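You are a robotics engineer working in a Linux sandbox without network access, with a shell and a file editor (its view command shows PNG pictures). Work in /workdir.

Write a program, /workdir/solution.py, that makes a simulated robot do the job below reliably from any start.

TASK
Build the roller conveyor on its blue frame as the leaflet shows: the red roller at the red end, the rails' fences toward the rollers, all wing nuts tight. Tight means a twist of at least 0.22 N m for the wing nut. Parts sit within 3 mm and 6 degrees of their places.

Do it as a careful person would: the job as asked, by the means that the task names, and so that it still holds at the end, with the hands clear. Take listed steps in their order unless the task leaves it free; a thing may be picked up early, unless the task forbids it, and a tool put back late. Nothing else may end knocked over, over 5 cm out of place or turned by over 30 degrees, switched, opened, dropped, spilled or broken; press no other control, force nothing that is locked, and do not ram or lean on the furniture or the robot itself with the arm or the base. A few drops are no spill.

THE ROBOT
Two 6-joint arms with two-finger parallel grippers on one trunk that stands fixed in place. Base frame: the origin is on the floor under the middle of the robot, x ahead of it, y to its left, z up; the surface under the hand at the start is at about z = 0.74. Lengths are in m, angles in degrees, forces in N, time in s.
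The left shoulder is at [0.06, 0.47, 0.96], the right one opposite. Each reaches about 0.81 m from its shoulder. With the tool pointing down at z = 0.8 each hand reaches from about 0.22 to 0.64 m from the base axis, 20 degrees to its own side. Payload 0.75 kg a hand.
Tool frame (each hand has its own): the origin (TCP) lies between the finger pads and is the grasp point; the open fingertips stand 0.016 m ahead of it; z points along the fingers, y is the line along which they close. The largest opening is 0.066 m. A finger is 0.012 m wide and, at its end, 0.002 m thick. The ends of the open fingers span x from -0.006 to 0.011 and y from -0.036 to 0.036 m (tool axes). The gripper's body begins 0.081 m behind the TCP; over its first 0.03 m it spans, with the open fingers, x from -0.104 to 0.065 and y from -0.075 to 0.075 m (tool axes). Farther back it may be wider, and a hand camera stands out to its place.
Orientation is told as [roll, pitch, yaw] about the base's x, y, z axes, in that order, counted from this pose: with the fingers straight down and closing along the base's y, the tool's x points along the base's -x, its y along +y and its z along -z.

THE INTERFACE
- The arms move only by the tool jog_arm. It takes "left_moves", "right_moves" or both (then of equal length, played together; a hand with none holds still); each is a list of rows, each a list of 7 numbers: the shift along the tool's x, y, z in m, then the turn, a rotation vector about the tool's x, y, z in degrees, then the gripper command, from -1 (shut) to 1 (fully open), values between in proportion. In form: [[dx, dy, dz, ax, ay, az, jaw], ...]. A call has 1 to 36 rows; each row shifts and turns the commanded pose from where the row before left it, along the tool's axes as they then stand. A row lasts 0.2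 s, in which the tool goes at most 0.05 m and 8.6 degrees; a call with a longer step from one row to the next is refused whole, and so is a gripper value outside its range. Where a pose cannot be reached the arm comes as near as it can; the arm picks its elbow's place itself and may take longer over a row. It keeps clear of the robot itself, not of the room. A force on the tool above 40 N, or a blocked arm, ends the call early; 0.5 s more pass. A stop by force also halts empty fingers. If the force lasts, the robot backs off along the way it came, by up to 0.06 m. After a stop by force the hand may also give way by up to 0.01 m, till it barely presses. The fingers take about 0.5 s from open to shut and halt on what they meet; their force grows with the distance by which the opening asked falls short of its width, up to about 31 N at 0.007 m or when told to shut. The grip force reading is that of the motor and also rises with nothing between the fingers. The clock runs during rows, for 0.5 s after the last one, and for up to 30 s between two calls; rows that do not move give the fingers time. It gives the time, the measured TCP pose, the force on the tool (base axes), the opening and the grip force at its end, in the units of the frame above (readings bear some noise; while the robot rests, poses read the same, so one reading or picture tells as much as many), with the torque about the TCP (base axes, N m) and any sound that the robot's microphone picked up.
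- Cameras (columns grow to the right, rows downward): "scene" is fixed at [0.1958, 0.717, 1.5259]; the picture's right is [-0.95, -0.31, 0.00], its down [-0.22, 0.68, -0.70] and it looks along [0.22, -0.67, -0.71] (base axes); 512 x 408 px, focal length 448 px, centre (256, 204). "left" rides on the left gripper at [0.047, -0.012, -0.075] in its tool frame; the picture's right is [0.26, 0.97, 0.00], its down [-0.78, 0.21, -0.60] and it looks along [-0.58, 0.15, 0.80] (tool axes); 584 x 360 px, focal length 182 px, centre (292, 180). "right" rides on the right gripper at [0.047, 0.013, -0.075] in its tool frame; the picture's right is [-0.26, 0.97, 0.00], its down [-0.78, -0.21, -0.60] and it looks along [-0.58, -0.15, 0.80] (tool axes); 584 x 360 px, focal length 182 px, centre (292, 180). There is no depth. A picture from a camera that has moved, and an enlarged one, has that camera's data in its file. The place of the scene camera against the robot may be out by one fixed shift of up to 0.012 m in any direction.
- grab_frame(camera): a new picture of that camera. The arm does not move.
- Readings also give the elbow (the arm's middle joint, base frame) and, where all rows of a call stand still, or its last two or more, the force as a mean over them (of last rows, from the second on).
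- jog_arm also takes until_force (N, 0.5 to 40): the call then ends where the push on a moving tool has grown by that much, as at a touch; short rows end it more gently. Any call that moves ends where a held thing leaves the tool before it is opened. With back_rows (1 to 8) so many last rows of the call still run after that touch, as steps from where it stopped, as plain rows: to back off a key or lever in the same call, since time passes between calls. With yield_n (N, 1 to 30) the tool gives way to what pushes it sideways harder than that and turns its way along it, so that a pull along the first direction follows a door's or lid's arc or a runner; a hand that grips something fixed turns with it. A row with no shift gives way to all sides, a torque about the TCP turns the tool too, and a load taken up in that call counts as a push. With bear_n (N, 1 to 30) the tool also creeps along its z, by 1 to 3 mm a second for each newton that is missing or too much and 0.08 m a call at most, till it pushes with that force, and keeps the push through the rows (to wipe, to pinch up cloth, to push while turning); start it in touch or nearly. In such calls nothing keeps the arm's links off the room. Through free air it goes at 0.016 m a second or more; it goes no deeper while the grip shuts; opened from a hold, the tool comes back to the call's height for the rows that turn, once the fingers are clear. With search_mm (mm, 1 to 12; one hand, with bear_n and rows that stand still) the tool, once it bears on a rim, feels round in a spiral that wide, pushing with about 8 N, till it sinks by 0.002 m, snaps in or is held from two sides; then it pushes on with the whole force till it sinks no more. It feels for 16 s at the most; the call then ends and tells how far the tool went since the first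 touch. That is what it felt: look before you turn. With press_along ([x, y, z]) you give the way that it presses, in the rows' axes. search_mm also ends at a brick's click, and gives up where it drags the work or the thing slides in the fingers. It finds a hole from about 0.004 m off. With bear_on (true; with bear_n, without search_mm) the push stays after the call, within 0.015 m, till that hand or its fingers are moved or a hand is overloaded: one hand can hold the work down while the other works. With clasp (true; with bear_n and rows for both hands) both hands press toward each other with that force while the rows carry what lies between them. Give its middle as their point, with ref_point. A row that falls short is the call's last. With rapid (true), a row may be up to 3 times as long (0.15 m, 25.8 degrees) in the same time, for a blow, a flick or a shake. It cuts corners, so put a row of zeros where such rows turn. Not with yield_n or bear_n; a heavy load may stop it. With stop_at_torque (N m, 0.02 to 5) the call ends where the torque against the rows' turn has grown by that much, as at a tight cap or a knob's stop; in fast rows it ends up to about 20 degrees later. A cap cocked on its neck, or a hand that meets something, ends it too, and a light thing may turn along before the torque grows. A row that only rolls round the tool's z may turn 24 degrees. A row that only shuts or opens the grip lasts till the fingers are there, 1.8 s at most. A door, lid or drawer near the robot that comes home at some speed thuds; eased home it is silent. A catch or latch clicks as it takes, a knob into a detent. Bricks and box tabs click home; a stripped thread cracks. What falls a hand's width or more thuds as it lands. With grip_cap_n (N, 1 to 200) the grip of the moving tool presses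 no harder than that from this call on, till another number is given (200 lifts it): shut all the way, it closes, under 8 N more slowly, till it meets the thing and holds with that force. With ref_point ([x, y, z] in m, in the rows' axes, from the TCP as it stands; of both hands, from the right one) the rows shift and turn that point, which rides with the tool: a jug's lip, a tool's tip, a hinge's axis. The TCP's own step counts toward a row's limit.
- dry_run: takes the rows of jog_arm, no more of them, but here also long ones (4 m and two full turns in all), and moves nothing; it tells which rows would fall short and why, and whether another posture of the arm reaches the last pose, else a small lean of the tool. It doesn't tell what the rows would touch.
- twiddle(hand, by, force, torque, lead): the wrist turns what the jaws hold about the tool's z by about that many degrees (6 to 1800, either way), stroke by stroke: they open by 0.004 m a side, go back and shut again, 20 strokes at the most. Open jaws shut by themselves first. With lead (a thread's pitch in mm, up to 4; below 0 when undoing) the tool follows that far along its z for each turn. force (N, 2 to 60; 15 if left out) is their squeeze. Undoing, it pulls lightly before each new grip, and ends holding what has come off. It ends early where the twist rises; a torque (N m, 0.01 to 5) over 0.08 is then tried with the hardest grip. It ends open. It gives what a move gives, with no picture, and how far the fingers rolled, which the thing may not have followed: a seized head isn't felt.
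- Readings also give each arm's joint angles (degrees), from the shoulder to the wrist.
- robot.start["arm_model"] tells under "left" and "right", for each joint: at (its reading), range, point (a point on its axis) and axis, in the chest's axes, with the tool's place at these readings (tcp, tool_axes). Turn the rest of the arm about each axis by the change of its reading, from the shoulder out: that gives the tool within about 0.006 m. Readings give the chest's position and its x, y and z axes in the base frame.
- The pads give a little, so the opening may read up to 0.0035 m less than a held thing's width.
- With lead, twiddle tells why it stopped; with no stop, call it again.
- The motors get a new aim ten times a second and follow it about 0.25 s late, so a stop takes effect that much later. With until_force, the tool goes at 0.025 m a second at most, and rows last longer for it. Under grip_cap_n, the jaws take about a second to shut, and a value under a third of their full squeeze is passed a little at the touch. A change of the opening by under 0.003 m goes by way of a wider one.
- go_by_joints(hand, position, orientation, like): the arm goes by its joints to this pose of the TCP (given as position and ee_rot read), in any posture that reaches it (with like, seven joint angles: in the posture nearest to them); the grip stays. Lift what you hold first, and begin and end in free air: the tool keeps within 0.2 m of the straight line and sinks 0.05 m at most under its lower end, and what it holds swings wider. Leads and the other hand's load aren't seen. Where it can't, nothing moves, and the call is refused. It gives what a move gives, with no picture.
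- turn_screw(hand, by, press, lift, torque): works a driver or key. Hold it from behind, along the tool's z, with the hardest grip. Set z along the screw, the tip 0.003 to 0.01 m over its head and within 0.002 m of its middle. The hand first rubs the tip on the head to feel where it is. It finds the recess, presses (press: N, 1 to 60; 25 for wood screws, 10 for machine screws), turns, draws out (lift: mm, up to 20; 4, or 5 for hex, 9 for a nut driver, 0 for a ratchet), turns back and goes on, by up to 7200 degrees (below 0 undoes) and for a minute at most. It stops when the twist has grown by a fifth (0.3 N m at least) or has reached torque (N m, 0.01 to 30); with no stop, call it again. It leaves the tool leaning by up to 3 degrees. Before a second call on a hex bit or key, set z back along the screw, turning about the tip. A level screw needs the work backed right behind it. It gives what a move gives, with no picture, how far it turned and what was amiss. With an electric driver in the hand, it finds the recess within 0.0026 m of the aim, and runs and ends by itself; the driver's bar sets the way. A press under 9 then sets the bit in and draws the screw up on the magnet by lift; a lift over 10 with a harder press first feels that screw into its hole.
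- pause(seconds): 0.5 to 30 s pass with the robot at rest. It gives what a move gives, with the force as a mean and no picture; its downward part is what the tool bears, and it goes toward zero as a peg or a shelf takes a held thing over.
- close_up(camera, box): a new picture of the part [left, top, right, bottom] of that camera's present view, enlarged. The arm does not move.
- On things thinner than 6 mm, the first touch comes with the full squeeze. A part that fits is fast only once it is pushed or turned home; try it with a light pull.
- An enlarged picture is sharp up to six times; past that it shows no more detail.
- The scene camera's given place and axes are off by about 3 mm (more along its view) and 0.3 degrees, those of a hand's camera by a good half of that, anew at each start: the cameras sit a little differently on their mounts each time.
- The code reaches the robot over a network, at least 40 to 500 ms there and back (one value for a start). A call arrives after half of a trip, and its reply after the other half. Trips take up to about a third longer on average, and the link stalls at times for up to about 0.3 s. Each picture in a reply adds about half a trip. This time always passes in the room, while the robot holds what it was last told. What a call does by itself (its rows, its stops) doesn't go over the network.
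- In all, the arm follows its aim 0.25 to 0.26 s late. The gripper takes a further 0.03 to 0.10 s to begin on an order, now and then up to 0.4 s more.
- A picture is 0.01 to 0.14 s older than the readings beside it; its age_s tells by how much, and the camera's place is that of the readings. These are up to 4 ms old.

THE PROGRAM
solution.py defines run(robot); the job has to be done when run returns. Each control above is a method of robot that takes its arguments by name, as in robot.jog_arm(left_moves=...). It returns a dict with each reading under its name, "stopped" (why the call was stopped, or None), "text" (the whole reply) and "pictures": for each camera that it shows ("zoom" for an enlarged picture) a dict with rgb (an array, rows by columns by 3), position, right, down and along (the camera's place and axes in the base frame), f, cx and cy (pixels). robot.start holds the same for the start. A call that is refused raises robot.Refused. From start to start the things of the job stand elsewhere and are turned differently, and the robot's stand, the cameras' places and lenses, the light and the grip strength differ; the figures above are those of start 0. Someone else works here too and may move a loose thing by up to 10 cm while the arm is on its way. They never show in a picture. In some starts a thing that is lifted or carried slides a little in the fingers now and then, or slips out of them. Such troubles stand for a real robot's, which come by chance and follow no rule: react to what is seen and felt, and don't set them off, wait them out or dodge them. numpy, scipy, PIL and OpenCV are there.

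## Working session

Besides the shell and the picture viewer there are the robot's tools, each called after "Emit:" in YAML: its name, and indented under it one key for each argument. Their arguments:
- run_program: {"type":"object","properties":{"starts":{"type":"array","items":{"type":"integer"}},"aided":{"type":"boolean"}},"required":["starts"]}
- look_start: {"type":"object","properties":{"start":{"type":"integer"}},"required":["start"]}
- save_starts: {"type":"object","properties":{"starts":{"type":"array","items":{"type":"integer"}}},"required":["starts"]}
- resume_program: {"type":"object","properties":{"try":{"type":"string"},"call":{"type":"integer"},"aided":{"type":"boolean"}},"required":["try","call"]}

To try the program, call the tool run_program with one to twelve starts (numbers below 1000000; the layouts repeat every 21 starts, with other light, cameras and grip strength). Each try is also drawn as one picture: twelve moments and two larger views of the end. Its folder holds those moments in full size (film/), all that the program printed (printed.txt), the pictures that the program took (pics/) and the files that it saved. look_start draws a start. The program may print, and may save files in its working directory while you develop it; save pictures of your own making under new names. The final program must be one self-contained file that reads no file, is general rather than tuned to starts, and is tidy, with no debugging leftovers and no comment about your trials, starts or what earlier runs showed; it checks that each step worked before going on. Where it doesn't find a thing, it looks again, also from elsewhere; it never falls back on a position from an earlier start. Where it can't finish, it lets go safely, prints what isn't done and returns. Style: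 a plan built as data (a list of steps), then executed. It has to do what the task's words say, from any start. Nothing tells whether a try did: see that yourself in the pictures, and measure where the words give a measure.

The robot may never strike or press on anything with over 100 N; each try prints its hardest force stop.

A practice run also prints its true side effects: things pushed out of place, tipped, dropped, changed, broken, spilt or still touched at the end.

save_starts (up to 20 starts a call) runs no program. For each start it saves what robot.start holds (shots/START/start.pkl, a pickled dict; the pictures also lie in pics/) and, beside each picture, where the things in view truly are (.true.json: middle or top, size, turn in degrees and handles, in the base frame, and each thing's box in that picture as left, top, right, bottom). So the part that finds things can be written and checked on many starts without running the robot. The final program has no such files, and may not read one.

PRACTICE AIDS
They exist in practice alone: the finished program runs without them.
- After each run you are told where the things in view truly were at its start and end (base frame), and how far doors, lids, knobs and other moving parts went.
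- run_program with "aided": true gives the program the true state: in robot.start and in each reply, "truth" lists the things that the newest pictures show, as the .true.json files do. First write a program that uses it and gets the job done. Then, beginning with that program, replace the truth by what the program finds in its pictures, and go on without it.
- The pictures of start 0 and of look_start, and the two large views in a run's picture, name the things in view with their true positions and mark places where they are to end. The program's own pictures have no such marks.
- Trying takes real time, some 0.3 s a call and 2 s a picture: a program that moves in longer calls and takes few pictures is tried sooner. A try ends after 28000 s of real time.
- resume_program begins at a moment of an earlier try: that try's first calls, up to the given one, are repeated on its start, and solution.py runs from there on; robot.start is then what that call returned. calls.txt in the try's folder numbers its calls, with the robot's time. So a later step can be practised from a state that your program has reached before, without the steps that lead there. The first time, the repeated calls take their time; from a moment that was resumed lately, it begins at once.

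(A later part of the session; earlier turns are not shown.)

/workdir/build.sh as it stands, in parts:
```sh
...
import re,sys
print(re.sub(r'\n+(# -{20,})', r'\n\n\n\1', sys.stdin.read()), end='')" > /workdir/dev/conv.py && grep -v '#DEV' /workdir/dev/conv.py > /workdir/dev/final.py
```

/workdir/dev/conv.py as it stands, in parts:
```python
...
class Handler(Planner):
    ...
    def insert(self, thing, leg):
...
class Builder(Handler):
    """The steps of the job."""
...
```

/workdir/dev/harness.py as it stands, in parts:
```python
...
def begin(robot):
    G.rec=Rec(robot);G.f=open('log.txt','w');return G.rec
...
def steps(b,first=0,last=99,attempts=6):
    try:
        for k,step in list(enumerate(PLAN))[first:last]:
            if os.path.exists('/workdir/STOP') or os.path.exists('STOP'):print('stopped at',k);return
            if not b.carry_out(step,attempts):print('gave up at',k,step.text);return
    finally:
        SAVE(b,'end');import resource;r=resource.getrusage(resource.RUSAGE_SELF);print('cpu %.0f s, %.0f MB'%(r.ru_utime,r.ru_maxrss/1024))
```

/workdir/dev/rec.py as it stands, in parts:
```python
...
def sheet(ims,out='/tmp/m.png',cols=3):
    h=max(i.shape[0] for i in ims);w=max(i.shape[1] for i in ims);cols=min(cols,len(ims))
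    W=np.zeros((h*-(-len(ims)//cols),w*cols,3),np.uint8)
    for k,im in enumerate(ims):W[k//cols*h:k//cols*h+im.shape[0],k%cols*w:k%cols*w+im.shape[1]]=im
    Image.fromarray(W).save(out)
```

Emit:
run_program:
  starts: [105,108,110,111,112,113,114,118,119,124,125,127]

```text
start 105: the program ran to its end; ended at 2186 s after 1408 calls; force stops 0; side effects: none; picture: runs/030_start105/film.png
truly, at the start (base frame, m): saddle bush middle [0.43, -0.294, 0.754], turned 36.0 degrees; saddle bush middle [0.534, -0.198, 0.754], turned 50.0 degrees; saddle bush middle [0.479, -0.209, 0.754], turned 124.0 degrees; saddle bush middle [0.305, -0.125, 0.754], turned -143.0 degrees; saddle bush middle [0.518, -0.123, 0.754], turned -145.0 degrees; saddle bush middle [0.577, -0.262, 0.754], turned 82.0 degrees; saddle bush middle [0.351, -0.254, 0.754], turned 166.0 degrees; saddle bush middle [0.588, -0.139, 0.754], turned -17.0 degrees; steel roller middle [0.365, 0.336, 0.775], turned 6.0 degrees; steel roller middle [0.58, 0.359, 0.775], turned 6.0 degrees; steel roller middle [0.509, 0.351, 0.775], turned 6.0 degrees; brake roller middle [0.437, 0.343, 0.775], turned 6.0 degrees; guide rail middle [0.391, 0.053, 0.755], turned -90.0 degrees; guide rail middle [0.333, 0.07, 0.755], turned -86.0 degrees; wing nut middle [0.417, -0.184, 0.75], turned -162.0 degrees; wing nut middle [0.499, -0.278, 0.75], turned 4.0 degrees
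truly, at the end (base frame, m): saddle bush middle [0.571, 0.173, 0.786], turned -91.0 degrees; saddle bush middle [0.569, 0.103, 0.786], turned -91.0 degrees; saddle bush middle [0.567, -0.038, 0.786], turned -91.0 degrees; saddle bush middle [0.429, 0.105, 0.786], turned 89.0 degrees; saddle bush middle [0.431, 0.176, 0.786], turned -91.0 degrees; steel roller middle [0.498, 0.034, 0.789], turned 89.0 degrees; steel roller middle [0.501, 0.174, 0.789], turned 89.0 degrees; steel roller middle [0.5, 0.104, 0.789], turned 89.0 degrees; brake roller middle [0.496, -0.037, 0.789], turned 89.0 degrees; guide rail middle [0.423, 0.07, 0.815], turned 89.0 degrees; guide rail middle [0.576, 0.067, 0.815], turned -91.0 degrees; wing nut middle [0.42, -0.077, 0.814], turned 8.0 degrees; wing nut middle [0.578, 0.215, 0.814], turned -77.0 degrees; wing nut middle [0.572, -0.08, 0.814], turned 175.0 degrees; wing nut middle [0.426, 0.219, 0.814], turned -96.0 degrees; end disc middle [0.36, 0.545, 0.779], turned -90.0 degrees
Trying to set a saddle bush into its notch: the saddle bush is not where it was thought to be.
The conveyor is built.

start 108: the program ran to its end; ended at 2237 s after 1608 calls; force stops 0; side effects: none; picture: runs/030_start108/film.png
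truly, at the start (base frame, m): saddle bush middle [0.316, -0.148, 0.754], turned -67.0 degrees; saddle bush middle [0.411, -0.216, 0.754], turned 127.0 degrees; saddle bush middle [0.269, -0.16, 0.754], turned -175.0 degrees; saddle bush middle [0.602, -0.189, 0.754], turned 172.0 degrees; saddle bush middle [0.309, -0.327, 0.754], turned 165.0 degrees; saddle bush middle [0.532, -0.138, 0.754], turned 121.0 degrees; saddle bush middle [0.471, -0.239, 0.754], turned 113.0 degrees; saddle bush middle [0.645, -0.082, 0.754], turned -79.0 degrees; steel roller middle [0.305, 0.347, 0.775], turned -4.0 degrees; steel roller middle [0.52, 0.33, 0.775], turned -4.0 degrees; steel roller middle [0.449, 0.336, 0.775], turned -4.0 degrees; brake roller middle [0.377, 0.341, 0.775], turned -4.0 degrees; guide rail middle [0.376, 0.016, 0.755], turned -96.0 degrees; guide rail middle [0.297, 0.071, 0.755], turned -90.0 degrees; wing nut middle [0.4, -0.293, 0.75], turned 24.0 degrees; wing nut middle [0.35, -0.249, 0.75], turned -91.0 degrees
truly, at the end (base frame, m): saddle bush middle [0.564, -0.038, 0.786], turned 88.0 degrees; saddle bush middle [0.431, 0.178, 0.786], turned 88.0 degrees; saddle bush middle [0.428, 0.108, 0.786], turned -92.0 degrees; saddle bush middle [0.568, 0.103, 0.786], turned 88.0 degrees; saddle bush middle [0.571, 0.172, 0.786], turned 88.0 degrees; steel roller middle [0.497, 0.035, 0.789], turned 88.0 degrees; steel roller middle [0.502, 0.174, 0.789], turned 88.0 degrees; steel roller middle [0.5, 0.106, 0.789], turned 88.0 degrees; brake roller middle [0.495, -0.034, 0.789], turned 88.0 degrees; guide rail middle [0.422, 0.073, 0.815], turned 88.0 degrees; guide rail middle [0.574, 0.066, 0.815], turned -92.0 degrees; wing nut middle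 [0.567, -0.081, 0.814], turned 177.0 degrees; wing nut middle [0.416, -0.075, 0.814], turned 9.0 degrees; wing nut middle [0.428, 0.221, 0.814], turned -94.0 degrees; wing nut middle [0.579, 0.215, 0.814], turned 101.0 degrees; end disc middle [0.36, 0.545, 0.779], turned -90.0 degrees
Trying to set a saddle bush into its notch: the saddle bush is not where it was thought to be.
The conveyor is built.

start 110: the program ran to its end; ended at 1147 s after 515 calls; force stops 0; side effects: none; picture: runs/030_start110/film.png
truly, at the start (base frame, m): saddle bush middle [0.456, -0.385, 0.754], turned 87.0 degrees; saddle bush middle [0.627, -0.372, 0.754], turned -111.0 degrees; saddle bush middle [0.397, -0.243, 0.754], turned 175.0 degrees; saddle bush middle [0.523, -0.24, 0.754], turned -115.0 degrees; saddle bush middle [0.523, -0.286, 0.754], turned 74.0 degrees; saddle bush middle [0.339, -0.312, 0.754], turned 113.0 degrees; saddle bush middle [0.441, -0.333, 0.754], turned 90.0 degrees; saddle bush middle [0.289, -0.284, 0.754], turned -76.0 degrees; steel roller middle [0.384, 0.283, 0.775], turned -2.0 degrees; steel roller middle [0.6, 0.274, 0.775], turned -2.0 degrees; steel roller middle [0.528, 0.277, 0.775], turned -2.0 degrees; brake roller middle [0.456, 0.28, 0.775], turned -2.0 degrees; guide rail middle [0.368, -0.046, 0.755], turned -87.0 degrees; guide rail middle [0.293, -0.016, 0.755], turned -90.0 degrees; wing nut middle [0.479, -0.312, 0.75], turned -92.0 degrees; wing nut middle [0.394, -0.391, 0.75], turned 135.0 degrees
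truly, at the end (base frame, m): saddle bush middle [0.627, -0.372, 0.754], turned -111.0 degrees; saddle bush middle [0.397, -0.243, 0.754], turned 175.0 degrees; saddle bush middle [0.523, -0.24, 0.754], turned -115.0 degrees; saddle bush middle [0.523, -0.286, 0.754], turned 74.0 degrees; saddle bush middle [0.339, -0.312, 0.754], turned 113.0 degrees; saddle bush middle [0.441, -0.333, 0.754], turned 90.0 degrees; saddle bush middle [0.289, -0.284, 0.754], turned -76.0 degrees; steel roller middle [0.384, 0.283, 0.775], turned -2.0 degrees; steel roller middle [0.6, 0.274, 0.775], turned -2.0 degrees; steel roller middle [0.528, 0.277, 0.775], turned -2.0 degrees; brake roller middle [0.456, 0.28, 0.775], turned -2.0 degrees; guide rail middle [0.368, -0.046, 0.755], turned -87.0 degrees; guide rail middle [0.293, -0.016, 0.755], turned -90.0 degrees; wing nut middle [0.479, -0.312, 0.75], turned -92.0 degrees; wing nut middle [0.394, -0.391, 0.75], turned 135.0 degrees; wing nut middle [0.671, -0.235, 0.75], turned 129.0 degrees
Trying to find the frame and the parts: a guide rail is not found.
Trying to find the frame and the parts: a guide rail is not found.
Not done: find the frame and the parts; bring the frame within reach; set a saddle bush into its notch; set a saddle bush into its notch; set a saddle bush into its notch; set a saddle bush into its notch; set a saddle bush into its notch; set a saddle bush into its notch; set a saddle bush into its notch; set a saddle bush into its notch; lay the other parts ready for the hands that will fit them; lay a steel roller into its bushes; lay a steel roller into its bushes; lay a steel roller into its bushes; lay the red roller in at the red end; put a guide rail over its studs; put a guide rail over its studs; bring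 the blue end within reach; screw a wing nut tight at the blue end; screw a wing nut tight at the blue end; bring the red end within reach; screw a wing nut tight at the red end; screw a wing nut tight at the red end; centre the rollers between their bushes.

start 111: the program ran to its end; ended at 2275 s after 1549 calls; force stops 0; side effects: none; picture: runs/030_start111/film.png
truly, at the start (base frame, m): saddle bush middle [0.676, -0.267, 0.754], turned -146.0 degrees; saddle bush middle [0.316, -0.342, 0.754], turned 45.0 degrees; saddle bush middle [0.53, -0.375, 0.754], turned -111.0 degrees; saddle bush middle [0.649, -0.394, 0.754], turned 23.0 degrees; saddle bush middle [0.352, -0.269, 0.754], turned -106.0 degrees; saddle bush middle [0.667, -0.327, 0.754], turned -34.0 degrees; saddle bush middle [0.294, -0.297, 0.754], turned -127.0 degrees; saddle bush middle [0.571, -0.324, 0.754], turned 154.0 degrees; steel roller middle [0.416, 0.28, 0.775], turned 13.0 degrees; steel roller middle [0.626, 0.33, 0.775], turned 13.0 degrees; steel roller middle [0.556, 0.314, 0.775], turned 13.0 degrees; brake roller middle [0.486, 0.297, 0.775], turned 13.0 degrees; guide rail middle [0.363, -0.067, 0.755], turned -89.0 degrees; guide rail middle [0.295, -0.001, 0.755], turned -92.0 degrees; wing nut middle [0.356, -0.361, 0.75], turned -93.0 degrees; wing nut middle [0.347, -0.415, 0.75], turned -17.0 degrees
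truly, at the end (base frame, m): saddle bush middle [0.565, 0.003, 0.786], turned -91.0 degrees; saddle bush middle [0.564, -0.067, 0.786], turned 89.0 degrees; saddle bush middle [0.425, 0.075, 0.786], turned 89.0 degrees; saddle bush middle [0.424, -0.066, 0.786], turned -91.0 degrees; saddle bush middle [0.565, 0.073, 0.786], turned 89.0 degrees; saddle bush middle [0.423, -0.135, 0.786], turned -91.0 degrees; steel roller middle [0.494, -0.067, 0.789], turned -90.0 degrees; steel roller middle [0.497, 0.074, 0.789], turned 89.0 degrees; steel roller middle [0.496, 0.004, 0.789], turned 89.0 degrees; brake roller middle [0.494, -0.137, 0.789], turned -91.0 degrees; guide rail middle [0.419, -0.031, 0.815], turned 90.0 degrees; guide rail middle [0.572, -0.032, 0.815], turned -91.0 degrees; wing nut middle [0.417, -0.178, 0.814], turned -5.0 degrees; wing nut middle [0.572, 0.116, 0.814], turned 94.0 degrees; wing nut middle [0.42, 0.118, 0.814], turned 76.0 degrees; ball bearing middle [0.36, 0.492, 0.775], turned -90.0 degrees
The conveyor is built.

start 112: the program ran to its end; ended at 615 s after 324 calls; force stops 0; side effects: none; picture: runs/030_start112/film.png
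truly, at the start (base frame, m): saddle bush middle [0.395, -0.308, 0.754], turned 45.0 degrees; saddle bush middle [0.487, -0.4, 0.754], turned -169.0 degrees; saddle bush middle [0.495, -0.256, 0.754], turned 135.0 degrees; saddle bush middle [0.628, -0.232, 0.754], turned -142.0 degrees; saddle bush middle [0.742, -0.311, 0.754], turned -97.0 degrees; saddle bush middle [0.334, -0.351, 0.754], turned 123.0 degrees; saddle bush middle [0.665, -0.316, 0.754], turned -84.0 degrees; saddle bush middle [0.658, -0.189, 0.754], turned -102.0 degrees; steel roller middle [0.361, 0.231, 0.775], turned 4.0 degrees; steel roller middle [0.576, 0.246, 0.775], turned 4.0 degrees; steel roller middle [0.504, 0.241, 0.775], turned 4.0 degrees; brake roller middle [0.432, 0.236, 0.775], turned 4.0 degrees; guide rail middle [0.364, -0.102, 0.755], turned -91.0 degrees; guide rail middle [0.289, -0.004, 0.755], turned -89.0 degrees; wing nut middle [0.434, -0.424, 0.75], turned -31.0 degrees; wing nut middle [0.416, -0.263, 0.75], turned -20.0 degrees
truly, at the end (base frame, m): saddle bush middle [0.395, -0.308, 0.754], turned 45.0 degrees; saddle bush middle [0.487, -0.4, 0.754], turned -169.0 degrees; saddle bush middle [0.495, -0.256, 0.754], turned 135.0 degrees; saddle bush middle [0.628, -0.232, 0.754], turned -142.0 degrees; saddle bush middle [0.742, -0.311, 0.754], turned -97.0 degrees; saddle bush middle [0.334, -0.351, 0.754], turned 123.0 degrees; saddle bush middle [0.665, -0.316, 0.754], turned -84.0 degrees; saddle bush middle [0.658, -0.189, 0.754], turned -102.0 degrees; steel roller middle [0.361, 0.231, 0.775], turned 4.0 degrees; steel roller middle [0.576, 0.246, 0.775], turned 4.0 degrees; steel roller middle [0.504, 0.241, 0.775], turned 4.0 degrees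; brake roller middle [0.432, 0.236, 0.775], turned 4.0 degrees; guide rail middle [0.364, -0.102, 0.755], turned -91.0 degrees; guide rail middle [0.289, -0.004, 0.755], turned -89.0 degrees; wing nut middle [0.434, -0.424, 0.75], turned -31.0 degrees; wing nut middle [0.416, -0.263, 0.75], turned -20.0 degrees
Trying to find the frame and the parts: a guide rail is not found.
Trying to find the frame and the parts: a guide rail is not found.
Not done: find the frame and the parts; bring the frame within reach; set a saddle bush into its notch; set a saddle bush into its notch; set a saddle bush into its notch; set a saddle bush into its notch; set a saddle bush into its notch; set a saddle bush into its notch; set a saddle bush into its notch; set a saddle bush into its notch; lay the other parts ready for the hands that will fit them; lay a steel roller into its bushes; lay a steel roller into its bushes; lay a steel roller into its bushes; lay the red roller in at the red end; put a guide rail over its studs; put a guide rail over its studs; bring the blue end within reach; screw a wing nut tight at the blue end; screw a wing nut tight at the blue end; bring the red end within reach; screw a wing nut tight at the red end; screw a wing nut tight at the red end; centre the rollers between their bushes.

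start 113: the program ran to its end; ended at 2284 s after 1491 calls; force stops 0; side effects: none; picture: runs/030_start113/film.png
truly, at the start (base frame, m): saddle bush middle [0.504, -0.032, 0.754], turned -68.0 degrees; saddle bush middle [0.409, -0.045, 0.754], turned -23.0 degrees; saddle bush middle [0.571, -0.065, 0.754], turned 125.0 degrees; saddle bush middle [0.321, -0.184, 0.754], turned 159.0 degrees; saddle bush middle [0.295, -0.234, 0.754], turned -84.0 degrees; saddle bush middle [0.469, -0.218, 0.754], turned 129.0 degrees; saddle bush middle [0.586, 0.136, 0.754], turned -90.0 degrees; saddle bush middle [0.475, -0.175, 0.754], turned -180.0 degrees; steel roller middle [0.282, 0.435, 0.775], turned 4.0 degrees; steel roller middle [0.498, 0.449, 0.775], turned 4.0 degrees; steel roller middle [0.426, 0.444, 0.775], turned 4.0 degrees; brake roller middle [0.354, 0.439, 0.775], turned 4.0 degrees; guide rail middle [0.326, 0.112, 0.755], turned -89.0 degrees; guide rail middle [0.257, 0.11, 0.755], turned 90.0 degrees; wing nut middle [0.369, -0.109, 0.75], turned 157.0 degrees; wing nut middle [0.489, -0.076, 0.75], turned 178.0 degrees
truly, at the end (base frame, m): saddle bush middle [0.377, 0.204, 0.786], turned 88.0 degrees; saddle bush middle [0.379, 0.274, 0.786], turned -92.0 degrees; saddle bush middle [0.374, 0.064, 0.786], turned 89.0 degrees; saddle bush middle [0.519, 0.271, 0.786], turned -92.0 degrees; saddle bush middle [0.376, 0.134, 0.786], turned 89.0 degrees; saddle bush middle [0.517, 0.2, 0.786], turned 88.0 degrees; steel roller middle [0.444, 0.133, 0.789], turned 89.0 degrees; steel roller middle [0.448, 0.273, 0.789], turned 88.0 degrees; steel roller middle [0.448, 0.203, 0.789], turned 88.0 degrees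; brake roller middle [0.444, 0.062, 0.789], turned 89.0 degrees; guide rail middle [0.523, 0.164, 0.815], turned -91.0 degrees; guide rail middle [0.37, 0.168, 0.815], turned 88.0 degrees; wing nut middle [0.519, 0.017, 0.814], turned 78.0 degrees; wing nut middle [0.527, 0.313, 0.814], turned -67.0 degrees; wing nut middle [0.367, 0.021, 0.814], turned -160.0 degrees; wing nut middle [0.375, 0.317, 0.814], turned -75.0 degrees
The conveyor is built.

start 114: the program ran to its end; ended at 2253 s after 1397 calls; force stops 0; side effects: none; picture: runs/030_start114/film.png
truly, at the start (base frame, m): saddle bush middle [0.376, -0.287, 0.754], turned -118.0 degrees; saddle bush middle [0.432, -0.402, 0.754], turned 3.0 degrees; saddle bush middle [0.485, -0.237, 0.754], turned -97.0 degrees; saddle bush middle [0.425, -0.337, 0.754], turned 121.0 degrees; saddle bush middle [0.367, -0.333, 0.754], turned 27.0 degrees; saddle bush middle [0.436, -0.234, 0.754], turned 140.0 degrees; saddle bush middle [0.342, -0.382, 0.754], turned 149.0 degrees; saddle bush middle [0.683, -0.238, 0.754], turned -9.0 degrees; steel roller middle [0.317, 0.258, 0.775], turned -2.0 degrees; steel roller middle [0.533, 0.252, 0.775], turned -2.0 degrees; steel roller middle [0.461, 0.254, 0.775], turned -2.0 degrees; brake roller middle [0.389, 0.256, 0.775], turned -2.0 degrees; guide rail middle [0.378, -0.023, 0.755], turned -86.0 degrees; guide rail middle [0.304, -0.11, 0.755], turned -90.0 degrees; wing nut middle [0.373, -0.229, 0.75], turned -57.0 degrees; wing nut middle [0.512, -0.4, 0.75], turned -27.0 degrees
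truly, at the end (base frame, m): saddle bush middle [0.424, -0.067, 0.786], turned -89.0 degrees; saddle bush middle [0.422, 0.073, 0.786], turned 91.0 degrees; saddle bush middle [0.426, -0.136, 0.786], turned 91.0 degrees; saddle bush middle [0.563, 0.006, 0.786], turned 91.0 degrees; saddle bush middle [0.565, -0.064, 0.786], turned 91.0 degrees; saddle bush middle [0.561, 0.077, 0.786], turned -89.0 degrees; steel roller middle [0.495, -0.066, 0.789], turned -89.0 degrees; steel roller middle [0.491, 0.075, 0.789], turned 91.0 degrees; steel roller middle [0.492, 0.004, 0.789], turned 91.0 degrees; brake roller middle [0.496, -0.135, 0.789], turned -89.0 degrees; guide rail middle [0.419, -0.032, 0.815], turned 91.0 degrees; guide rail middle [0.57, -0.028, 0.815], turned -89.0 degrees; wing nut middle [0.421, -0.18, 0.814], turned -3.0 degrees; wing nut middle [0.415, 0.116, 0.814], turned 82.0 degrees; wing nut middle [0.567, 0.12, 0.814], turned 93.0 degrees; roller cradle middle [0.424, 0.256, 0.752], turned -92.0 degrees
Trying to put a guide rail over its studs: the guide rail is not where it was thought to be.
The conveyor is built.

start 118: the program ran to its end; ended at 1176 s after 668 calls; force stops 0; side effects: none; picture: runs/030_start118/film.png
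truly, at the start (base frame, m): saddle bush middle [0.467, -0.248, 0.754], turned -11.0 degrees; saddle bush middle [0.345, -0.306, 0.754], turned 122.0 degrees; saddle bush middle [0.639, -0.209, 0.754], turned -74.0 degrees; saddle bush middle [0.644, -0.11, 0.754], turned -78.0 degrees; saddle bush middle [0.544, -0.257, 0.754], turned 10.0 degrees; saddle bush middle [0.43, -0.347, 0.754], turned 81.0 degrees; saddle bush middle [0.356, -0.383, 0.754], turned -94.0 degrees; saddle bush middle [0.566, -0.362, 0.754], turned 91.0 degrees; steel roller middle [0.328, 0.258, 0.775], turned -4.0 degrees; steel roller middle [0.543, 0.241, 0.775], turned -4.0 degrees; steel roller middle [0.471, 0.247, 0.775], turned -4.0 degrees; brake roller middle [0.4, 0.252, 0.775], turned -4.0 degrees; guide rail middle [0.377, -0.008, 0.755], turned -96.0 degrees; guide rail middle [0.296, -0.054, 0.755], turned -89.0 degrees; wing nut middle [0.292, -0.314, 0.75], turned 89.0 degrees; wing nut middle [0.45, -0.403, 0.75], turned -35.0 degrees
truly, at the end (base frame, m): saddle bush middle [0.524, -0.136, 0.786], turned 91.0 degrees; saddle bush middle [0.522, 0.004, 0.786], turned 91.0 degrees; saddle bush middle [0.521, 0.073, 0.786], turned -89.0 degrees; saddle bush middle [0.381, 0.072, 0.786], turned -89.0 degrees; saddle bush middle [0.384, -0.138, 0.786], turned 91.0 degrees; saddle bush middle [0.383, -0.068, 0.786], turned 91.0 degrees; saddle bush middle [0.523, -0.066, 0.786], turned 90.0 degrees; saddle bush middle [0.382, 0.002, 0.786], turned 91.0 degrees; steel roller middle [0.328, 0.258, 0.775], turned -4.0 degrees; steel roller middle [0.543, 0.241, 0.775], turned -4.0 degrees; steel roller middle [0.471, 0.247, 0.775], turned -4.0 degrees; brake roller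 middle [0.498, 0.008, 0.76], turned -180.0 degrees; guide rail middle [0.335, -0.019, 0.755], turned -90.0 degrees; guide rail middle [0.296, -0.054, 0.755], turned -89.0 degrees; wing nut middle [0.292, -0.314, 0.75], turned 89.0 degrees; wing nut middle [0.45, -0.403, 0.75], turned -35.0 degrees
Trying to lay the other parts ready for the hands that will fit them: the right arm was stopped: stopped in row 5 (right hand): the held thing left the tool; the commanded pose is now the measured one.
Trying to lay the other parts ready for the hands that will fit them: the red roller cannot be gripped.
Trying to lay the other parts ready for the hands that will fit them: the red roller cannot be gripped.
Trying to lay the other parts ready for the hands that will fit them: the red roller cannot be gripped.
Trying to lay the other parts ready for the hands that will fit them: the red roller cannot be gripped.
Trying to lay the other parts ready for the hands that will fit them: the red roller cannot be gripped.
Trying to lay the other parts ready for the hands that will fit them: the red roller cannot be gripped.
Trying to lay the other parts ready for the hands that will fit them: the red roller cannot be gripped.
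Trying to slide the conveyor back to where the frame stood: the frame's way cannot be cleared.
Trying to slide the conveyor back to where the frame stood: the frame's way cannot be cleared.
Trying to slide the conveyor back to where the frame stood: the frame's way cannot be cleared.
Trying to slide the conveyor back to where the frame stood: the frame's way cannot be cleared.
Trying to slide the conveyor back to where the frame stood: the frame's way cannot be cleared.
Trying to slide the conveyor back to where the frame stood: the frame's way cannot be cleared.
Trying to slide the conveyor back to where the frame stood: the frame's way cannot be cleared.
Trying to slide the conveyor back to where the frame stood: the frame's way cannot be cleared.
Not done: lay the other parts ready for the hands that will fit them; lay a steel roller into its bushes; lay a steel roller into its bushes; lay a steel roller into its bushes; lay the red roller in at the red end; put a guide rail over its studs; put a guide rail over its studs; bring the blue end within reach; screw a wing nut tight at the blue end; screw a wing nut tight at the blue end; bring the red end within reach; screw a wing nut tight at the red end; screw a wing nut tight at the red end; slide the conveyor back to where the frame stood; centre the rollers between their bushes.

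start 119: the program ran to its end; ended at 2550 s after 1452 calls; force stops 3, the hardest at 40 N; side effects: none; picture: runs/030_start119/film.png
truly, at the start (base frame, m): saddle bush middle [0.715, -0.287, 0.754], turned -165.0 degrees; saddle bush middle [0.283, -0.335, 0.754], turned -58.0 degrees; saddle bush middle [0.592, -0.23, 0.754], turned 105.0 degrees; saddle bush middle [0.644, -0.223, 0.754], turned 28.0 degrees; saddle bush middle [0.429, -0.378, 0.754], turned 21.0 degrees; saddle bush middle [0.671, -0.357, 0.754], turned 59.0 degrees; saddle bush middle [0.345, -0.278, 0.754], turned -133.0 degrees; saddle bush middle [0.505, -0.376, 0.754], turned 46.0 degrees; steel roller middle [0.381, 0.231, 0.775], turned 8.0 degrees; steel roller middle [0.595, 0.262, 0.775], turned 8.0 degrees; steel roller middle [0.524, 0.252, 0.775], turned 8.0 degrees; brake roller middle [0.453, 0.241, 0.775], turned 8.0 degrees; guide rail middle [0.385, -0.081, 0.755], turned -88.0 degrees; guide rail middle [0.302, -0.044, 0.755], turned -84.0 degrees; wing nut middle [0.46, -0.299, 0.75], turned 30.0 degrees; wing nut middle [0.535, -0.303, 0.75], turned 66.0 degrees
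truly, at the end (base frame, m): saddle bush middle [0.562, 0.072, 0.786], turned -91.0 degrees; saddle bush middle [0.561, -0.068, 0.786], turned -91.0 degrees; saddle bush middle [0.562, 0.002, 0.786], turned 89.0 degrees; saddle bush middle [0.421, -0.137, 0.786], turned 89.0 degrees; saddle bush middle [0.423, 0.073, 0.786], turned 89.0 degrees; saddle bush middle [0.422, -0.067, 0.786], turned 90.0 degrees; steel roller middle [0.491, -0.068, 0.789], turned -90.0 degrees; steel roller middle [0.492, 0.072, 0.789], turned 90.0 degrees; steel roller middle [0.492, 0.003, 0.789], turned 89.0 degrees; brake roller middle [0.49, -0.138, 0.789], turned 89.0 degrees; guide rail middle [0.568, -0.033, 0.815], turned -91.0 degrees; guide rail middle [0.417, -0.031, 0.815], turned 89.0 degrees; wing nut middle [0.566, -0.182, 0.814], turned 162.0 degrees; wing nut middle [0.414, -0.18, 0.814], turned 176.0 degrees; wing nut middle [0.57, 0.114, 0.814], turned -87.0 degrees; wing nut middle [0.418, 0.116, 0.814], turned 80.0 degrees
Trying to lay the other parts ready for the hands that will fit them: the right arm was stopped: stopped in row 4 (right hand): the force on the tool passed its limit at 40 N (the readings are from after the stop); the commanded pose is now the measured one.
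Trying to lay the other parts ready for the hands that will fit them: the right arm was stopped: stopped in row 5 (right hand): the force on the tool passed its limit at 40 N (the readings are from after the stop); the commanded pose is now the measured one.
Trying to lay the other parts ready for the hands that will fit them: the right arm was stopped: stopped in row 5 (right hand): the force on the tool passed its limit at 40 N (the readings are from after the stop); the commanded pose is now the measured one.
The conveyor is built.

start 124: the program ran to its end; ended at 2771 s after 1602 calls; force stops 0; side effects: none; picture: runs/030_start124/film.png
truly, at the start (base frame, m): saddle bush middle [0.492, -0.301, 0.754], turned -76.0 degrees; saddle bush middle [0.48, -0.189, 0.754], turned -65.0 degrees; saddle bush middle [0.537, -0.295, 0.754], turned -89.0 degrees; saddle bush middle [0.589, -0.264, 0.754], turned 34.0 degrees; saddle bush middle [0.447, -0.384, 0.754], turned -52.0 degrees; saddle bush middle [0.607, -0.176, 0.754], turned 173.0 degrees; saddle bush middle [0.367, -0.243, 0.754], turned -165.0 degrees; saddle bush middle [0.635, -0.343, 0.754], turned 119.0 degrees; steel roller middle [0.418, 0.324, 0.775], turned 0.0 degrees; steel roller middle [0.634, 0.325, 0.775], turned 0.0 degrees; steel roller middle [0.562, 0.325, 0.775], turned 0.0 degrees; brake roller middle [0.49, 0.325, 0.775], turned 0.0 degrees; guide rail middle [0.429, 0.064, 0.755], turned -91.0 degrees; guide rail middle [0.345, 0.03, 0.755], turned -91.0 degrees; wing nut middle [0.343, -0.347, 0.75], turned 172.0 degrees; wing nut middle [0.436, -0.143, 0.75], turned 78.0 degrees
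truly, at the end (base frame, m): saddle bush middle [0.613, 0.053, 0.786], turned -91.0 degrees; saddle bush middle [0.47, -0.084, 0.786], turned -91.0 degrees; saddle bush middle [0.614, 0.123, 0.786], turned 89.0 degrees; steel roller middle [0.542, -0.016, 0.789], turned 89.0 degrees; steel roller middle [0.545, 0.124, 0.789], turned 89.0 degrees; steel roller middle [0.543, 0.054, 0.789], turned 89.0 degrees; brake roller middle [0.542, -0.086, 0.789], turned -91.0 degrees; guide rail middle [0.467, 0.022, 0.815], turned 89.0 degrees; guide rail middle [0.619, 0.017, 0.815], turned -91.0 degrees; wing nut middle [0.615, -0.13, 0.814], turned -124.0 degrees; wing nut middle [0.463, -0.127, 0.814], turned 180.0 degrees; wing nut middle [0.622, 0.166, 0.814], turned -79.0 degrees; wing nut middle [0.47, 0.169, 0.814], turned 85.0 degrees; end disc middle [0.41, 0.495, 0.779], turned -90.0 degrees; ball bearing middle [0.41, 0.542, 0.775], turned -90.0 degrees; brass spacer middle [0.41, 0.596, 0.765], turned -90.0 degrees
Trying to lay a steel roller into its bushes: the steel roller has turned too far in the fingers.
The conveyor is built.

start 125: the program ran to its end; ended at 2992 s after 1693 calls; force stops 0; side effects: none; picture: runs/030_start125/film.png
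truly, at the start (base frame, m): saddle bush middle [0.563, -0.299, 0.754], turned -90.0 degrees; saddle bush middle [0.479, -0.284, 0.754], turned -133.0 degrees; saddle bush middle [0.611, -0.263, 0.754], turned 14.0 degrees; saddle bush middle [0.385, -0.349, 0.754], turned 41.0 degrees; saddle bush middle [0.473, -0.369, 0.754], turned 150.0 degrees; saddle bush middle [0.657, -0.27, 0.754], turned 161.0 degrees; saddle bush middle [0.335, -0.2, 0.754], turned -125.0 degrees; saddle bush middle [0.327, -0.342, 0.754], turned 32.0 degrees; steel roller middle [0.45, 0.38, 0.775], turned -16.0 degrees; steel roller middle [0.657, 0.321, 0.775], turned -16.0 degrees; steel roller middle [0.588, 0.34, 0.775], turned -16.0 degrees; brake roller middle [0.519, 0.36, 0.775], turned -16.0 degrees; guide rail middle [0.421, 0.084, 0.755], turned -91.0 degrees; guide rail middle [0.369, 0.035, 0.755], turned -93.0 degrees; wing nut middle [0.4, -0.283, 0.75], turned -120.0 degrees; wing nut middle [0.441, -0.23, 0.75], turned -162.0 degrees
truly, at the end (base frame, m): saddle bush middle [0.615, -0.085, 0.786], turned -92.0 degrees; saddle bush middle [0.62, 0.055, 0.786], turned -92.0 degrees; saddle bush middle [0.475, -0.081, 0.786], turned 88.0 degrees; steel roller middle [0.547, -0.014, 0.789], turned 88.0 degrees; steel roller middle [0.552, 0.127, 0.789], turned -92.0 degrees; steel roller middle [0.551, 0.057, 0.789], turned -92.0 degrees; brake roller middle [0.544, -0.082, 0.789], turned 88.0 degrees; guide rail middle [0.625, 0.019, 0.815], turned -92.0 degrees; guide rail middle [0.472, 0.023, 0.815], turned 88.0 degrees; wing nut middle [0.62, -0.128, 0.814], turned -10.0 degrees; wing nut middle [0.468, -0.124, 0.814], turned 2.0 degrees; wing nut middle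 [0.477, 0.172, 0.814], turned -92.0 degrees; wing nut middle [0.629, 0.168, 0.814], turned 101.0 degrees; end disc middle [0.41, 0.495, 0.779], turned -90.0 degrees; ball bearing middle [0.41, 0.542, 0.775], turned -90.0 degrees; brass spacer middle [0.41, 0.596, 0.765], turned -90.0 degrees
Trying to bring the frame within reach: the guide rail is not where it was thought to be.
Trying to lay a steel roller into its bushes: the steel roller is not where it was thought to be.
Trying to put a guide rail over its studs: the guide rail does not go in.
The conveyor is built.

start 127: the program ran to its end; ended at 2202 s after 1537 calls; force stops 0; side effects: none; picture: runs/030_start127/film.png
truly, at the start (base frame, m): saddle bush middle [0.359, -0.266, 0.754], turned 85.0 degrees; saddle bush middle [0.628, -0.192, 0.754], turned 131.0 degrees; saddle bush middle [0.43, -0.164, 0.754], turned -80.0 degrees; saddle bush middle [0.348, -0.325, 0.754], turned 165.0 degrees; saddle bush middle [0.379, -0.169, 0.754], turned -108.0 degrees; saddle bush middle [0.618, -0.124, 0.754], turned 152.0 degrees; saddle bush middle [0.702, -0.209, 0.754], turned 168.0 degrees; saddle bush middle [0.441, -0.261, 0.754], turned -57.0 degrees; steel roller middle [0.329, 0.433, 0.775], turned -22.0 degrees; steel roller middle [0.53, 0.353, 0.775], turned -22.0 degrees; steel roller middle [0.463, 0.379, 0.775], turned -22.0 degrees; brake roller middle [0.396, 0.406, 0.775], turned -22.0 degrees; guide rail middle [0.352, 0.059, 0.755], turned -92.0 degrees; guide rail middle [0.283, 0.073, 0.755], turned -92.0 degrees; wing nut middle [0.308, -0.253, 0.75], turned -71.0 degrees; wing nut middle [0.492, -0.153, 0.75], turned -71.0 degrees
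truly, at the end (base frame, m): saddle bush middle [0.429, 0.173, 0.786], turned 89.0 degrees; saddle bush middle [0.428, 0.103, 0.786], turned -91.0 degrees; saddle bush middle [0.566, -0.039, 0.786], turned -91.0 degrees; saddle bush middle [0.568, 0.101, 0.786], turned 89.0 degrees; saddle bush middle [0.569, 0.171, 0.786], turned -91.0 degrees; steel roller middle [0.496, 0.032, 0.789], turned -91.0 degrees; steel roller middle [0.498, 0.172, 0.789], turned -91.0 degrees; steel roller middle [0.497, 0.102, 0.789], turned -91.0 degrees; brake roller middle [0.495, -0.038, 0.789], turned -91.0 degrees; guide rail middle [0.422, 0.068, 0.815], turned 89.0 degrees; guide rail middle [0.574, 0.065, 0.815], turned -91.0 degrees; wing nut middle [0.571, -0.082, 0.814], turned 0.0 degrees; wing nut middle [0.576, 0.214, 0.814], turned -76.0 degrees; wing nut middle [0.424, 0.216, 0.814], turned 89.0 degrees; wing nut middle [0.419, -0.08, 0.814], turned -171.0 degrees; end disc middle [0.36, 0.545, 0.779], turned -90.0 degrees
Trying to set a saddle bush into its notch: the saddle bush is not where it was thought to be.
Trying to lay the other parts ready for the hands that will fit them: the right arm was stopped: stopped in row 12 (right hand): the held thing left the tool; the commanded pose is now the measured one.
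Trying to lay the other parts ready for the hands that will fit them: the wing nut is not where it was thought to be.
Trying to lay the other parts ready for the hands that will fit them: the right arm was stopped: stopped in row 7 (right hand): the held thing left the tool; the commanded pose is now the measured one.
Trying to screw a wing nut tight at the red end: the wing nut is not where it was thought to be.
Trying to screw a wing nut tight at the red end: the wing nut is not where it was thought to be.
The conveyor is built.
```

```bash
cd /workdir && ls runs/030_start110/pics | head -70 | tr '\n' ' '; echo; ls runs/030_start112/pics | head -60 | tr '\n' ' '; cat > /tmp/m.py <<'E'
import sys;sys.path.insert(0,'/workdir/dev')
from rec import *
import cv2
ims=[]
for r in (110,112):
    fs=sorted(glob.glob(f'/workdir/runs/030_start{r}/pics/*.png'),key=lambda f:int(os.path.basename(f).split('_')[0]))
    W=[f for f in fs if 'zoom' not in f]
    for f in [W[k] for k in (3,4,13)]:
        im=np.array(Image.open(f).convert('RGB'));cv2.putText(im,f'{r} '+os.path.basename(f),(5,20),0,.6,(255,0,0),2);ims.append(im)
sheet(ims)
E
python /tmp/m.py
```

```text
000_left.json 000_left.png 000_right.json 000_right.png 000_scene.json 000_scene.png 004_right.json 004_right.png 007_right.json 007_right.png 010_right.json 010_right.png 012_zoom.json 012_zoom.png 014_zoom.json 014_zoom.png 017_right.json 017_right.png 018_zoom.json 018_zoom.png 019_zoom.json 019_zoom.png 020_zoom.json 020_zoom.png 021_zoom.json 021_zoom.png 023_zoom.json 023_zoom.png 024_zoom.json 024_zoom.png 025_zoom.json 025_zoom.png 026_zoom.json 026_zoom.png 027_zoom.json 027_zoom.png 028_zoom.json 028_zoom.png 030_zoom.json 030_zoom.png 031_zoom.json 031_zoom.png 032_zoom.json 032_zoom.png 033_zoom.json 033_zoom.png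 034_zoom.json 034_zoom.png 036_zoom.json 036_zoom.png 037_zoom.json 037_zoom.png 038_zoom.json 038_zoom.png 039_zoom.json 039_zoom.png 042_right.json 042_right.png 043_zoom.json 043_zoom.png 044_zoom.json 044_zoom.png 045_zoom.json 045_zoom.png 046_zoom.json 046_zoom.png 048_zoom.json 048_zoom.png 049_zoom.json 049_zoom.png 
000_left.json 000_left.png 000_right.json 000_right.png 000_scene.json 000_scene.png 004_right.json 004_right.png 006_right.json 006_right.png 009_right.json 009_right.png 011_zoom.json 011_zoom.png 013_zoom.json 013_zoom.png 016_right.json 016_right.png 017_zoom.json 017_zoom.png 018_zoom.json 018_zoom.png 019_zoom.json 019_zoom.png 020_zoom.json 020_zoom.png 021_zoom.json 021_zoom.png 023_zoom.json 023_zoom.png 024_zoom.json 024_zoom.png 025_zoom.json 025_zoom.png 026_zoom.json 026_zoom.png 027_zoom.json 027_zoom.png 028_zoom.json 028_zoom.png 030_zoom.json 030_zoom.png 031_zoom.json 031_zoom.png 032_zoom.json 032_zoom.png 033_zoom.json 033_zoom.png 034_zoom.json 034_zoom.png 035_zoom.json 035_zoom.png 037_zoom.json 037_zoom.png 038_zoom.json 038_zoom.png 039_zoom.json 039_zoom.png 042_right.json 042_right.png 
```

View /tmp/m.png

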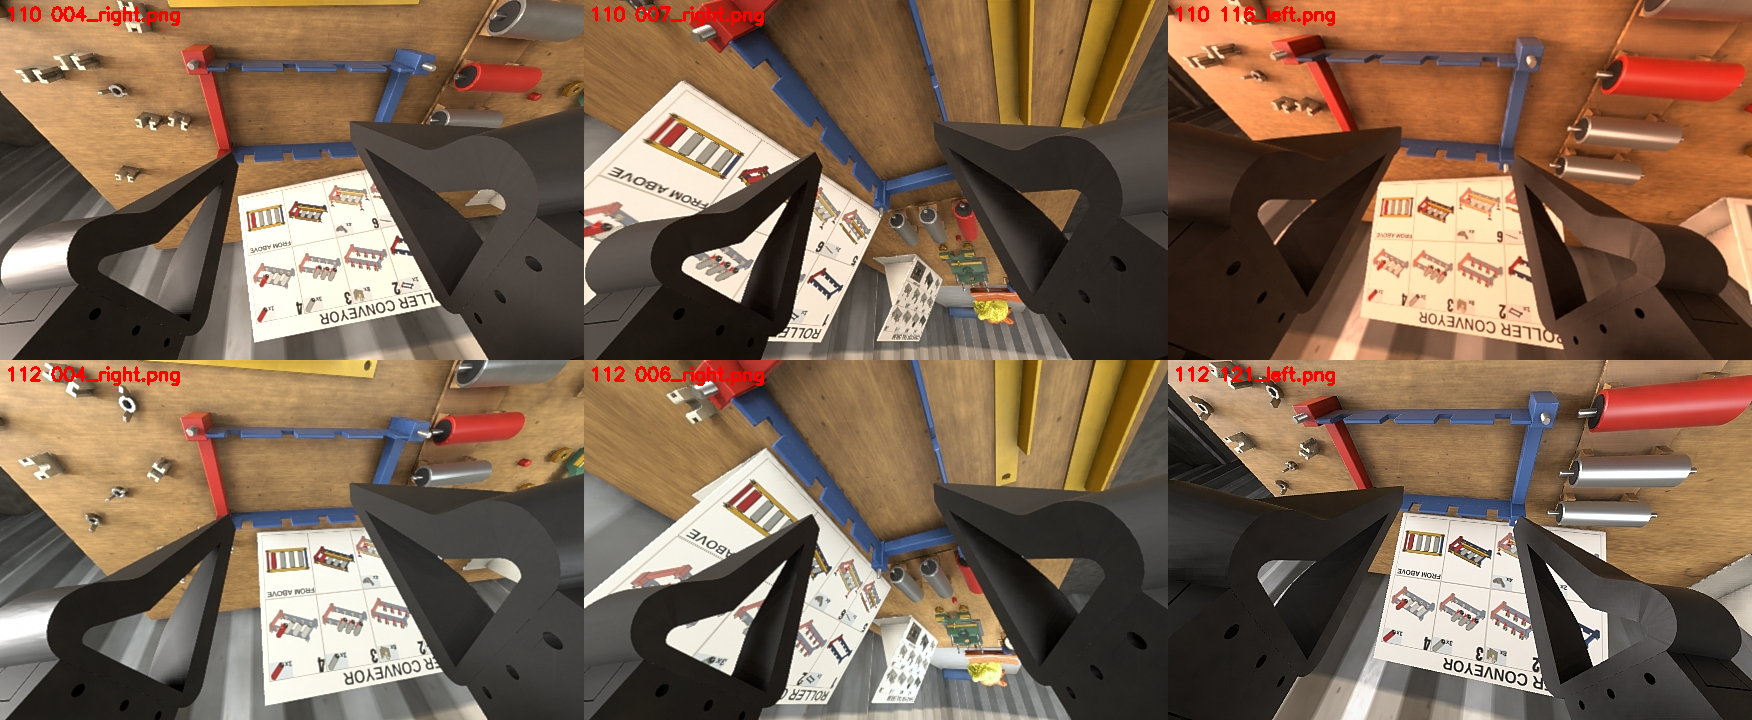

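```bash
cd /workdir && cat > dev/surv.py <<'E'
import sys;sys.path.insert(0,'/workdir/dev')
from harness import *
def run(robot):
    b=Builder(begin(robot));Builder.find_all=lambda s,t:print('missing',[x.kind.name for x in t if not x.known])
    steps(b,0,1,1)
E
./snap.sh dev/surv.py; for d in runs/025_*; do echo $d $(awk '$2<160' $d/log.txt | grep 'identify guide' | sed -E 's/.*\] \[[0-9. ]* ([0-9.]+) *\] sh ([0-9.]+).*/\1\/\2/'); done
```

```text
/workdir/snap/23_100211
runs/025_start43 0.93/1.00 0.98/1.00
runs/025_start44 0.83/1.00 0.89/0.93 0.99/1.00
runs/025_start46 0.98/1.00 0.91/0.92
runs/025_start47 0.99/1.00 0.91/0.95
runs/025_start52 0.99/1.00 0.9/0.89
runs/025_start53 0.9/1.00 0.84/1.00
runs/025_start54 0.99/1.00 0.92/1.00
runs/025_start57 0.96/1.00 1./1.00
runs/025_start58 0.88/0.99 0.54/1.00 0.92/1.00
runs/025_start59 0.91/1.00 0.96/1.00
runs/025_start60 0.99/0.95 0.96/1.00
runs/025_start71 0.9/1.00 0.97/1.00
```

Emit:
run_program:
  starts: [110,112]
  aided: true

```text
start 110: the program ran to its end; ended at 188 s after 133 calls; force stops 0; side effects: none; picture: runs/031_start110/film.png
truly, at the start (base frame, m): saddle bush middle [0.456, -0.385, 0.754], turned 87.0 degrees; saddle bush middle [0.627, -0.372, 0.754], turned -111.0 degrees; saddle bush middle [0.397, -0.243, 0.754], turned 175.0 degrees; saddle bush middle [0.523, -0.24, 0.754], turned -115.0 degrees; saddle bush middle [0.523, -0.286, 0.754], turned 74.0 degrees; saddle bush middle [0.339, -0.312, 0.754], turned 113.0 degrees; saddle bush middle [0.441, -0.333, 0.754], turned 90.0 degrees; saddle bush middle [0.289, -0.284, 0.754], turned -76.0 degrees; steel roller middle [0.384, 0.283, 0.775], turned -2.0 degrees; steel roller middle [0.6, 0.274, 0.775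], turned -2.0 degrees; steel roller middle [0.528, 0.277, 0.775], turned -2.0 degrees; brake roller middle [0.456, 0.28, 0.775], turned -2.0 degrees; guide rail middle [0.368, -0.046, 0.755], turned -87.0 degrees; guide rail middle [0.293, -0.016, 0.755], turned -90.0 degrees; wing nut middle [0.479, -0.312, 0.75], turned -92.0 degrees; wing nut middle [0.394, -0.391, 0.75], turned 135.0 degrees
truly, at the end (base frame, m): saddle bush middle [0.627, -0.372, 0.754], turned -111.0 degrees; saddle bush middle [0.397, -0.243, 0.754], turned 175.0 degrees; saddle bush middle [0.523, -0.24, 0.754], turned -115.0 degrees; saddle bush middle [0.523, -0.286, 0.754], turned 74.0 degrees; saddle bush middle [0.339, -0.312, 0.754], turned 113.0 degrees; saddle bush middle [0.441, -0.333, 0.754], turned 90.0 degrees; saddle bush middle [0.289, -0.284, 0.754], turned -76.0 degrees; steel roller middle [0.384, 0.283, 0.775], turned -2.0 degrees; steel roller middle [0.6, 0.274, 0.775], turned -2.0 degrees; steel roller middle [0.528, 0.277, 0.775], turned -2.0 degrees; brake roller middle [0.456, 0.28, 0.775], turned -2.0 degrees; guide rail middle [0.368, -0.046, 0.755], turned -87.0 degrees; guide rail middle [0.293, -0.016, 0.755], turned -90.0 degrees; wing nut middle [0.479, -0.312, 0.75], turned -92.0 degrees; wing nut middle [0.394, -0.391, 0.75], turned 135.0 degrees; wing nut middle [0.671, -0.235, 0.75], turned 129.0 degrees
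missing ['guide rail']
cpu 75 s, 196 MB

start 112: the program ran to its end; ended at 175 s after 129 calls; force stops 0; side effects: none; picture: runs/031_start112/film.png
truly, at the start (base frame, m): saddle bush middle [0.395, -0.308, 0.754], turned 45.0 degrees; saddle bush middle [0.487, -0.4, 0.754], turned -169.0 degrees; saddle bush middle [0.495, -0.256, 0.754], turned 135.0 degrees; saddle bush middle [0.628, -0.232, 0.754], turned -142.0 degrees; saddle bush middle [0.742, -0.311, 0.754], turned -97.0 degrees; saddle bush middle [0.334, -0.351, 0.754], turned 123.0 degrees; saddle bush middle [0.665, -0.316, 0.754], turned -84.0 degrees; saddle bush middle [0.658, -0.189, 0.754], turned -102.0 degrees; steel roller middle [0.361, 0.231, 0.775], turned 4.0 degrees; steel roller middle [0.576, 0.246, 0.775], turned 4.0 degrees; steel roller middle [0.504, 0.241, 0.775], turned 4.0 degrees; brake roller middle [0.432, 0.236, 0.775], turned 4.0 degrees; guide rail middle [0.364, -0.102, 0.755], turned -91.0 degrees; guide rail middle [0.289, -0.004, 0.755], turned -89.0 degrees; wing nut middle [0.434, -0.424, 0.75], turned -31.0 degrees; wing nut middle [0.416, -0.263, 0.75], turned -20.0 degrees
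truly, at the end (base frame, m): saddle bush middle [0.395, -0.308, 0.754], turned 45.0 degrees; saddle bush middle [0.487, -0.4, 0.754], turned -169.0 degrees; saddle bush middle [0.495, -0.256, 0.754], turned 135.0 degrees; saddle bush middle [0.628, -0.232, 0.754], turned -142.0 degrees; saddle bush middle [0.742, -0.311, 0.754], turned -97.0 degrees; saddle bush middle [0.334, -0.351, 0.754], turned 123.0 degrees; saddle bush middle [0.665, -0.316, 0.754], turned -84.0 degrees; saddle bush middle [0.658, -0.189, 0.754], turned -102.0 degrees; steel roller middle [0.361, 0.231, 0.775], turned 4.0 degrees; steel roller middle [0.576, 0.246, 0.775], turned 4.0 degrees; steel roller middle [0.504, 0.241, 0.775], turned 4.0 degrees; brake roller middle [0.432, 0.236, 0.775], turned 4.0 degrees; guide rail middle [0.364, -0.102, 0.755], turned -91.0 degrees; guide rail middle [0.289, -0.004, 0.755], turned -89.0 degrees; wing nut middle [0.434, -0.424, 0.75], turned -31.0 degrees; wing nut middle [0.416, -0.263, 0.75], turned -20.0 degrees
missing ['guide rail']
cpu 66 s, 195 MB
```

```bash
cd /workdir && for r in 110 112; do echo == $r; grep -B1 -E 'identify guide' runs/031_start$r/log.txt | grep -v '^--' | sed 's/  */ /g' | cut -c1-140; done; cat dev/multi.py
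```

```text
== 110
2 34 45s match [366. -51.] 0.84
1 35 45s identify guide rail [366. -51. 0.] up [0. 0. 1.] [0.91 0.91 0.91] sh 1.00 other 0 6
2 35 45s match [294. -15.] 0.78
1 36 45s identify guide rail [294. -15. 0.] up [0. 0. 1.] [0.6 0.61 0.61] sh 1.00 other 0 6
2 36 45s match [ 288. -189.] 0.29
1 37 45s identify guide rail [ 288. -189. 0.] up [0. 0. 1.] [0.24 0.25 0.25] sh 0.94 other 0 6
2 51 65s match [ 288. -195.] 0.30
1 52 65s identify guide rail [ 288. -195. 0.] up [0. 0. 1.] [0.21 0.22 0.22] sh 0.97 other 0 6
2 112 153s match [288. -6.] 0.80
1 113 153s identify guide rail [288. -6. 0.] up [0. 0. 1.] [0.59 0.59 0.59] sh 1.00 other 0 6
2 113 153s match [ 285. -180.] 0.30
1 114 153s identify guide rail [ 285. -180. 0.] up [0. 0. 1.] [0.31 0.33 0.36] sh 0.76 other 0 6
2 114 153s match [294. 168.] 0.28
1 115 153s identify guide rail [294. 168. 0.] up [0. 0. 1.] [0.24 0.24 0.24] sh 1.00 other 0 6
2 119 164s match [285. 171.] 0.21
1 120 164s identify guide rail [285. 171. 0.] up [0. 0. 1.] [0.21 0.21 0.21] sh 1.00 other 0 6
2 122 169s match [612. 588.] 0.28
1 123 169s identify guide rail [612. 588. 0.] up [0. 0. 1.] [0.27 0.27 0.28] sh 1.00 other 0 6
2 123 169s match [600. 696.] 0.25
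1 124 169s identify guide rail [600. 696. 0.] up [0. 0. 1.] [0.27 0.28 0.28] sh 1.00 other 0 6
2 124 169s match [612. 561.] 0.25
1 125 169s identify guide rail [612. 561. 0.] up [0. 0. 1.] [0.22 0.23 0.23] sh 1.00 other 0 6
2 127 179s match [600. 714.] 0.25
1 128 179s identify guide rail [600. 714. 0.] up [0. 0. 1.] [0.19 0.19 0.19] sh 0.98 other 0 6
2 128 179s match [525. 645.] 0.25
1 129 179s identify guide rail [525. 645. 0.] up [0. 0. 1.] [0.17 0.18 0.18] sh 1.00 other 0 6
== 112
2 35 44s match [360. -96.] 0.83
1 36 44s identify guide rail [360. -96. 0.] up [0. 0. 1.] [0.91 0.91 0.91] sh 1.00 other 0 6
2 36 44s match [285. 0.] 0.72
1 37 44s identify guide rail [285. 0. 0.] up [0. 0. 1.] [0.61 0.61 0.61] sh 1.00 other 0 6
2 37 44s match [ 291. -174.] 0.28
1 38 44s identify guide rail [ 291. -174. 0.] up [0. 0. 1.] [0.23 0.26 0.29] sh 0.92 other 0 6
2 38 44s match [363. 78.] 0.27
1 39 44s identify guide rail [363. 78. 0.] up [0. 0. 1.] [0.3 0.32 0.34] sh 0.68 other 0 6
2 53 65s match [ 294. -186.] 0.27
1 54 65s identify guide rail [ 294. -186. 0.] up [0. 0. 1.] [0.26 0.28 0.28] sh 0.98 other 0 6
2 115 150s match [288. 6.] 0.78
1 116 150s identify guide rail [288. 6. 0.] up [0. 0. 1.] [0.7 0.7 0.71] sh 1.00 other 0 6
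2 116 150s match [ 294. -168.] 0.26
1 117 150s identify guide rail [ 294. -168. 0.] up [0. 0. 1.] [0.29 0.29 0.29] sh 1.00 other 0 6
2 117 150s match [285. 180.] 0.25
1 118 150s identify guide rail [285. 180. 0.] up [0. 0. 1.] [0.17 0.17 0.2 ] sh 1.00 other 0 6
"""multi.py scale cols RUN:calls ..."""
import sys;sys.path.insert(0,'/workdir/dev')
from show import *
ims=[]
for a in sys.argv[3:]:
    r,c=a.split(':')
    for k in c.split(','):show(r,[k],1,'/tmp/a.png',float(sys.argv[1]));ims.append(np.array(Image.open('/tmp/a.png')))
sheet(ims,cols=int(sys.argv[2]))
```

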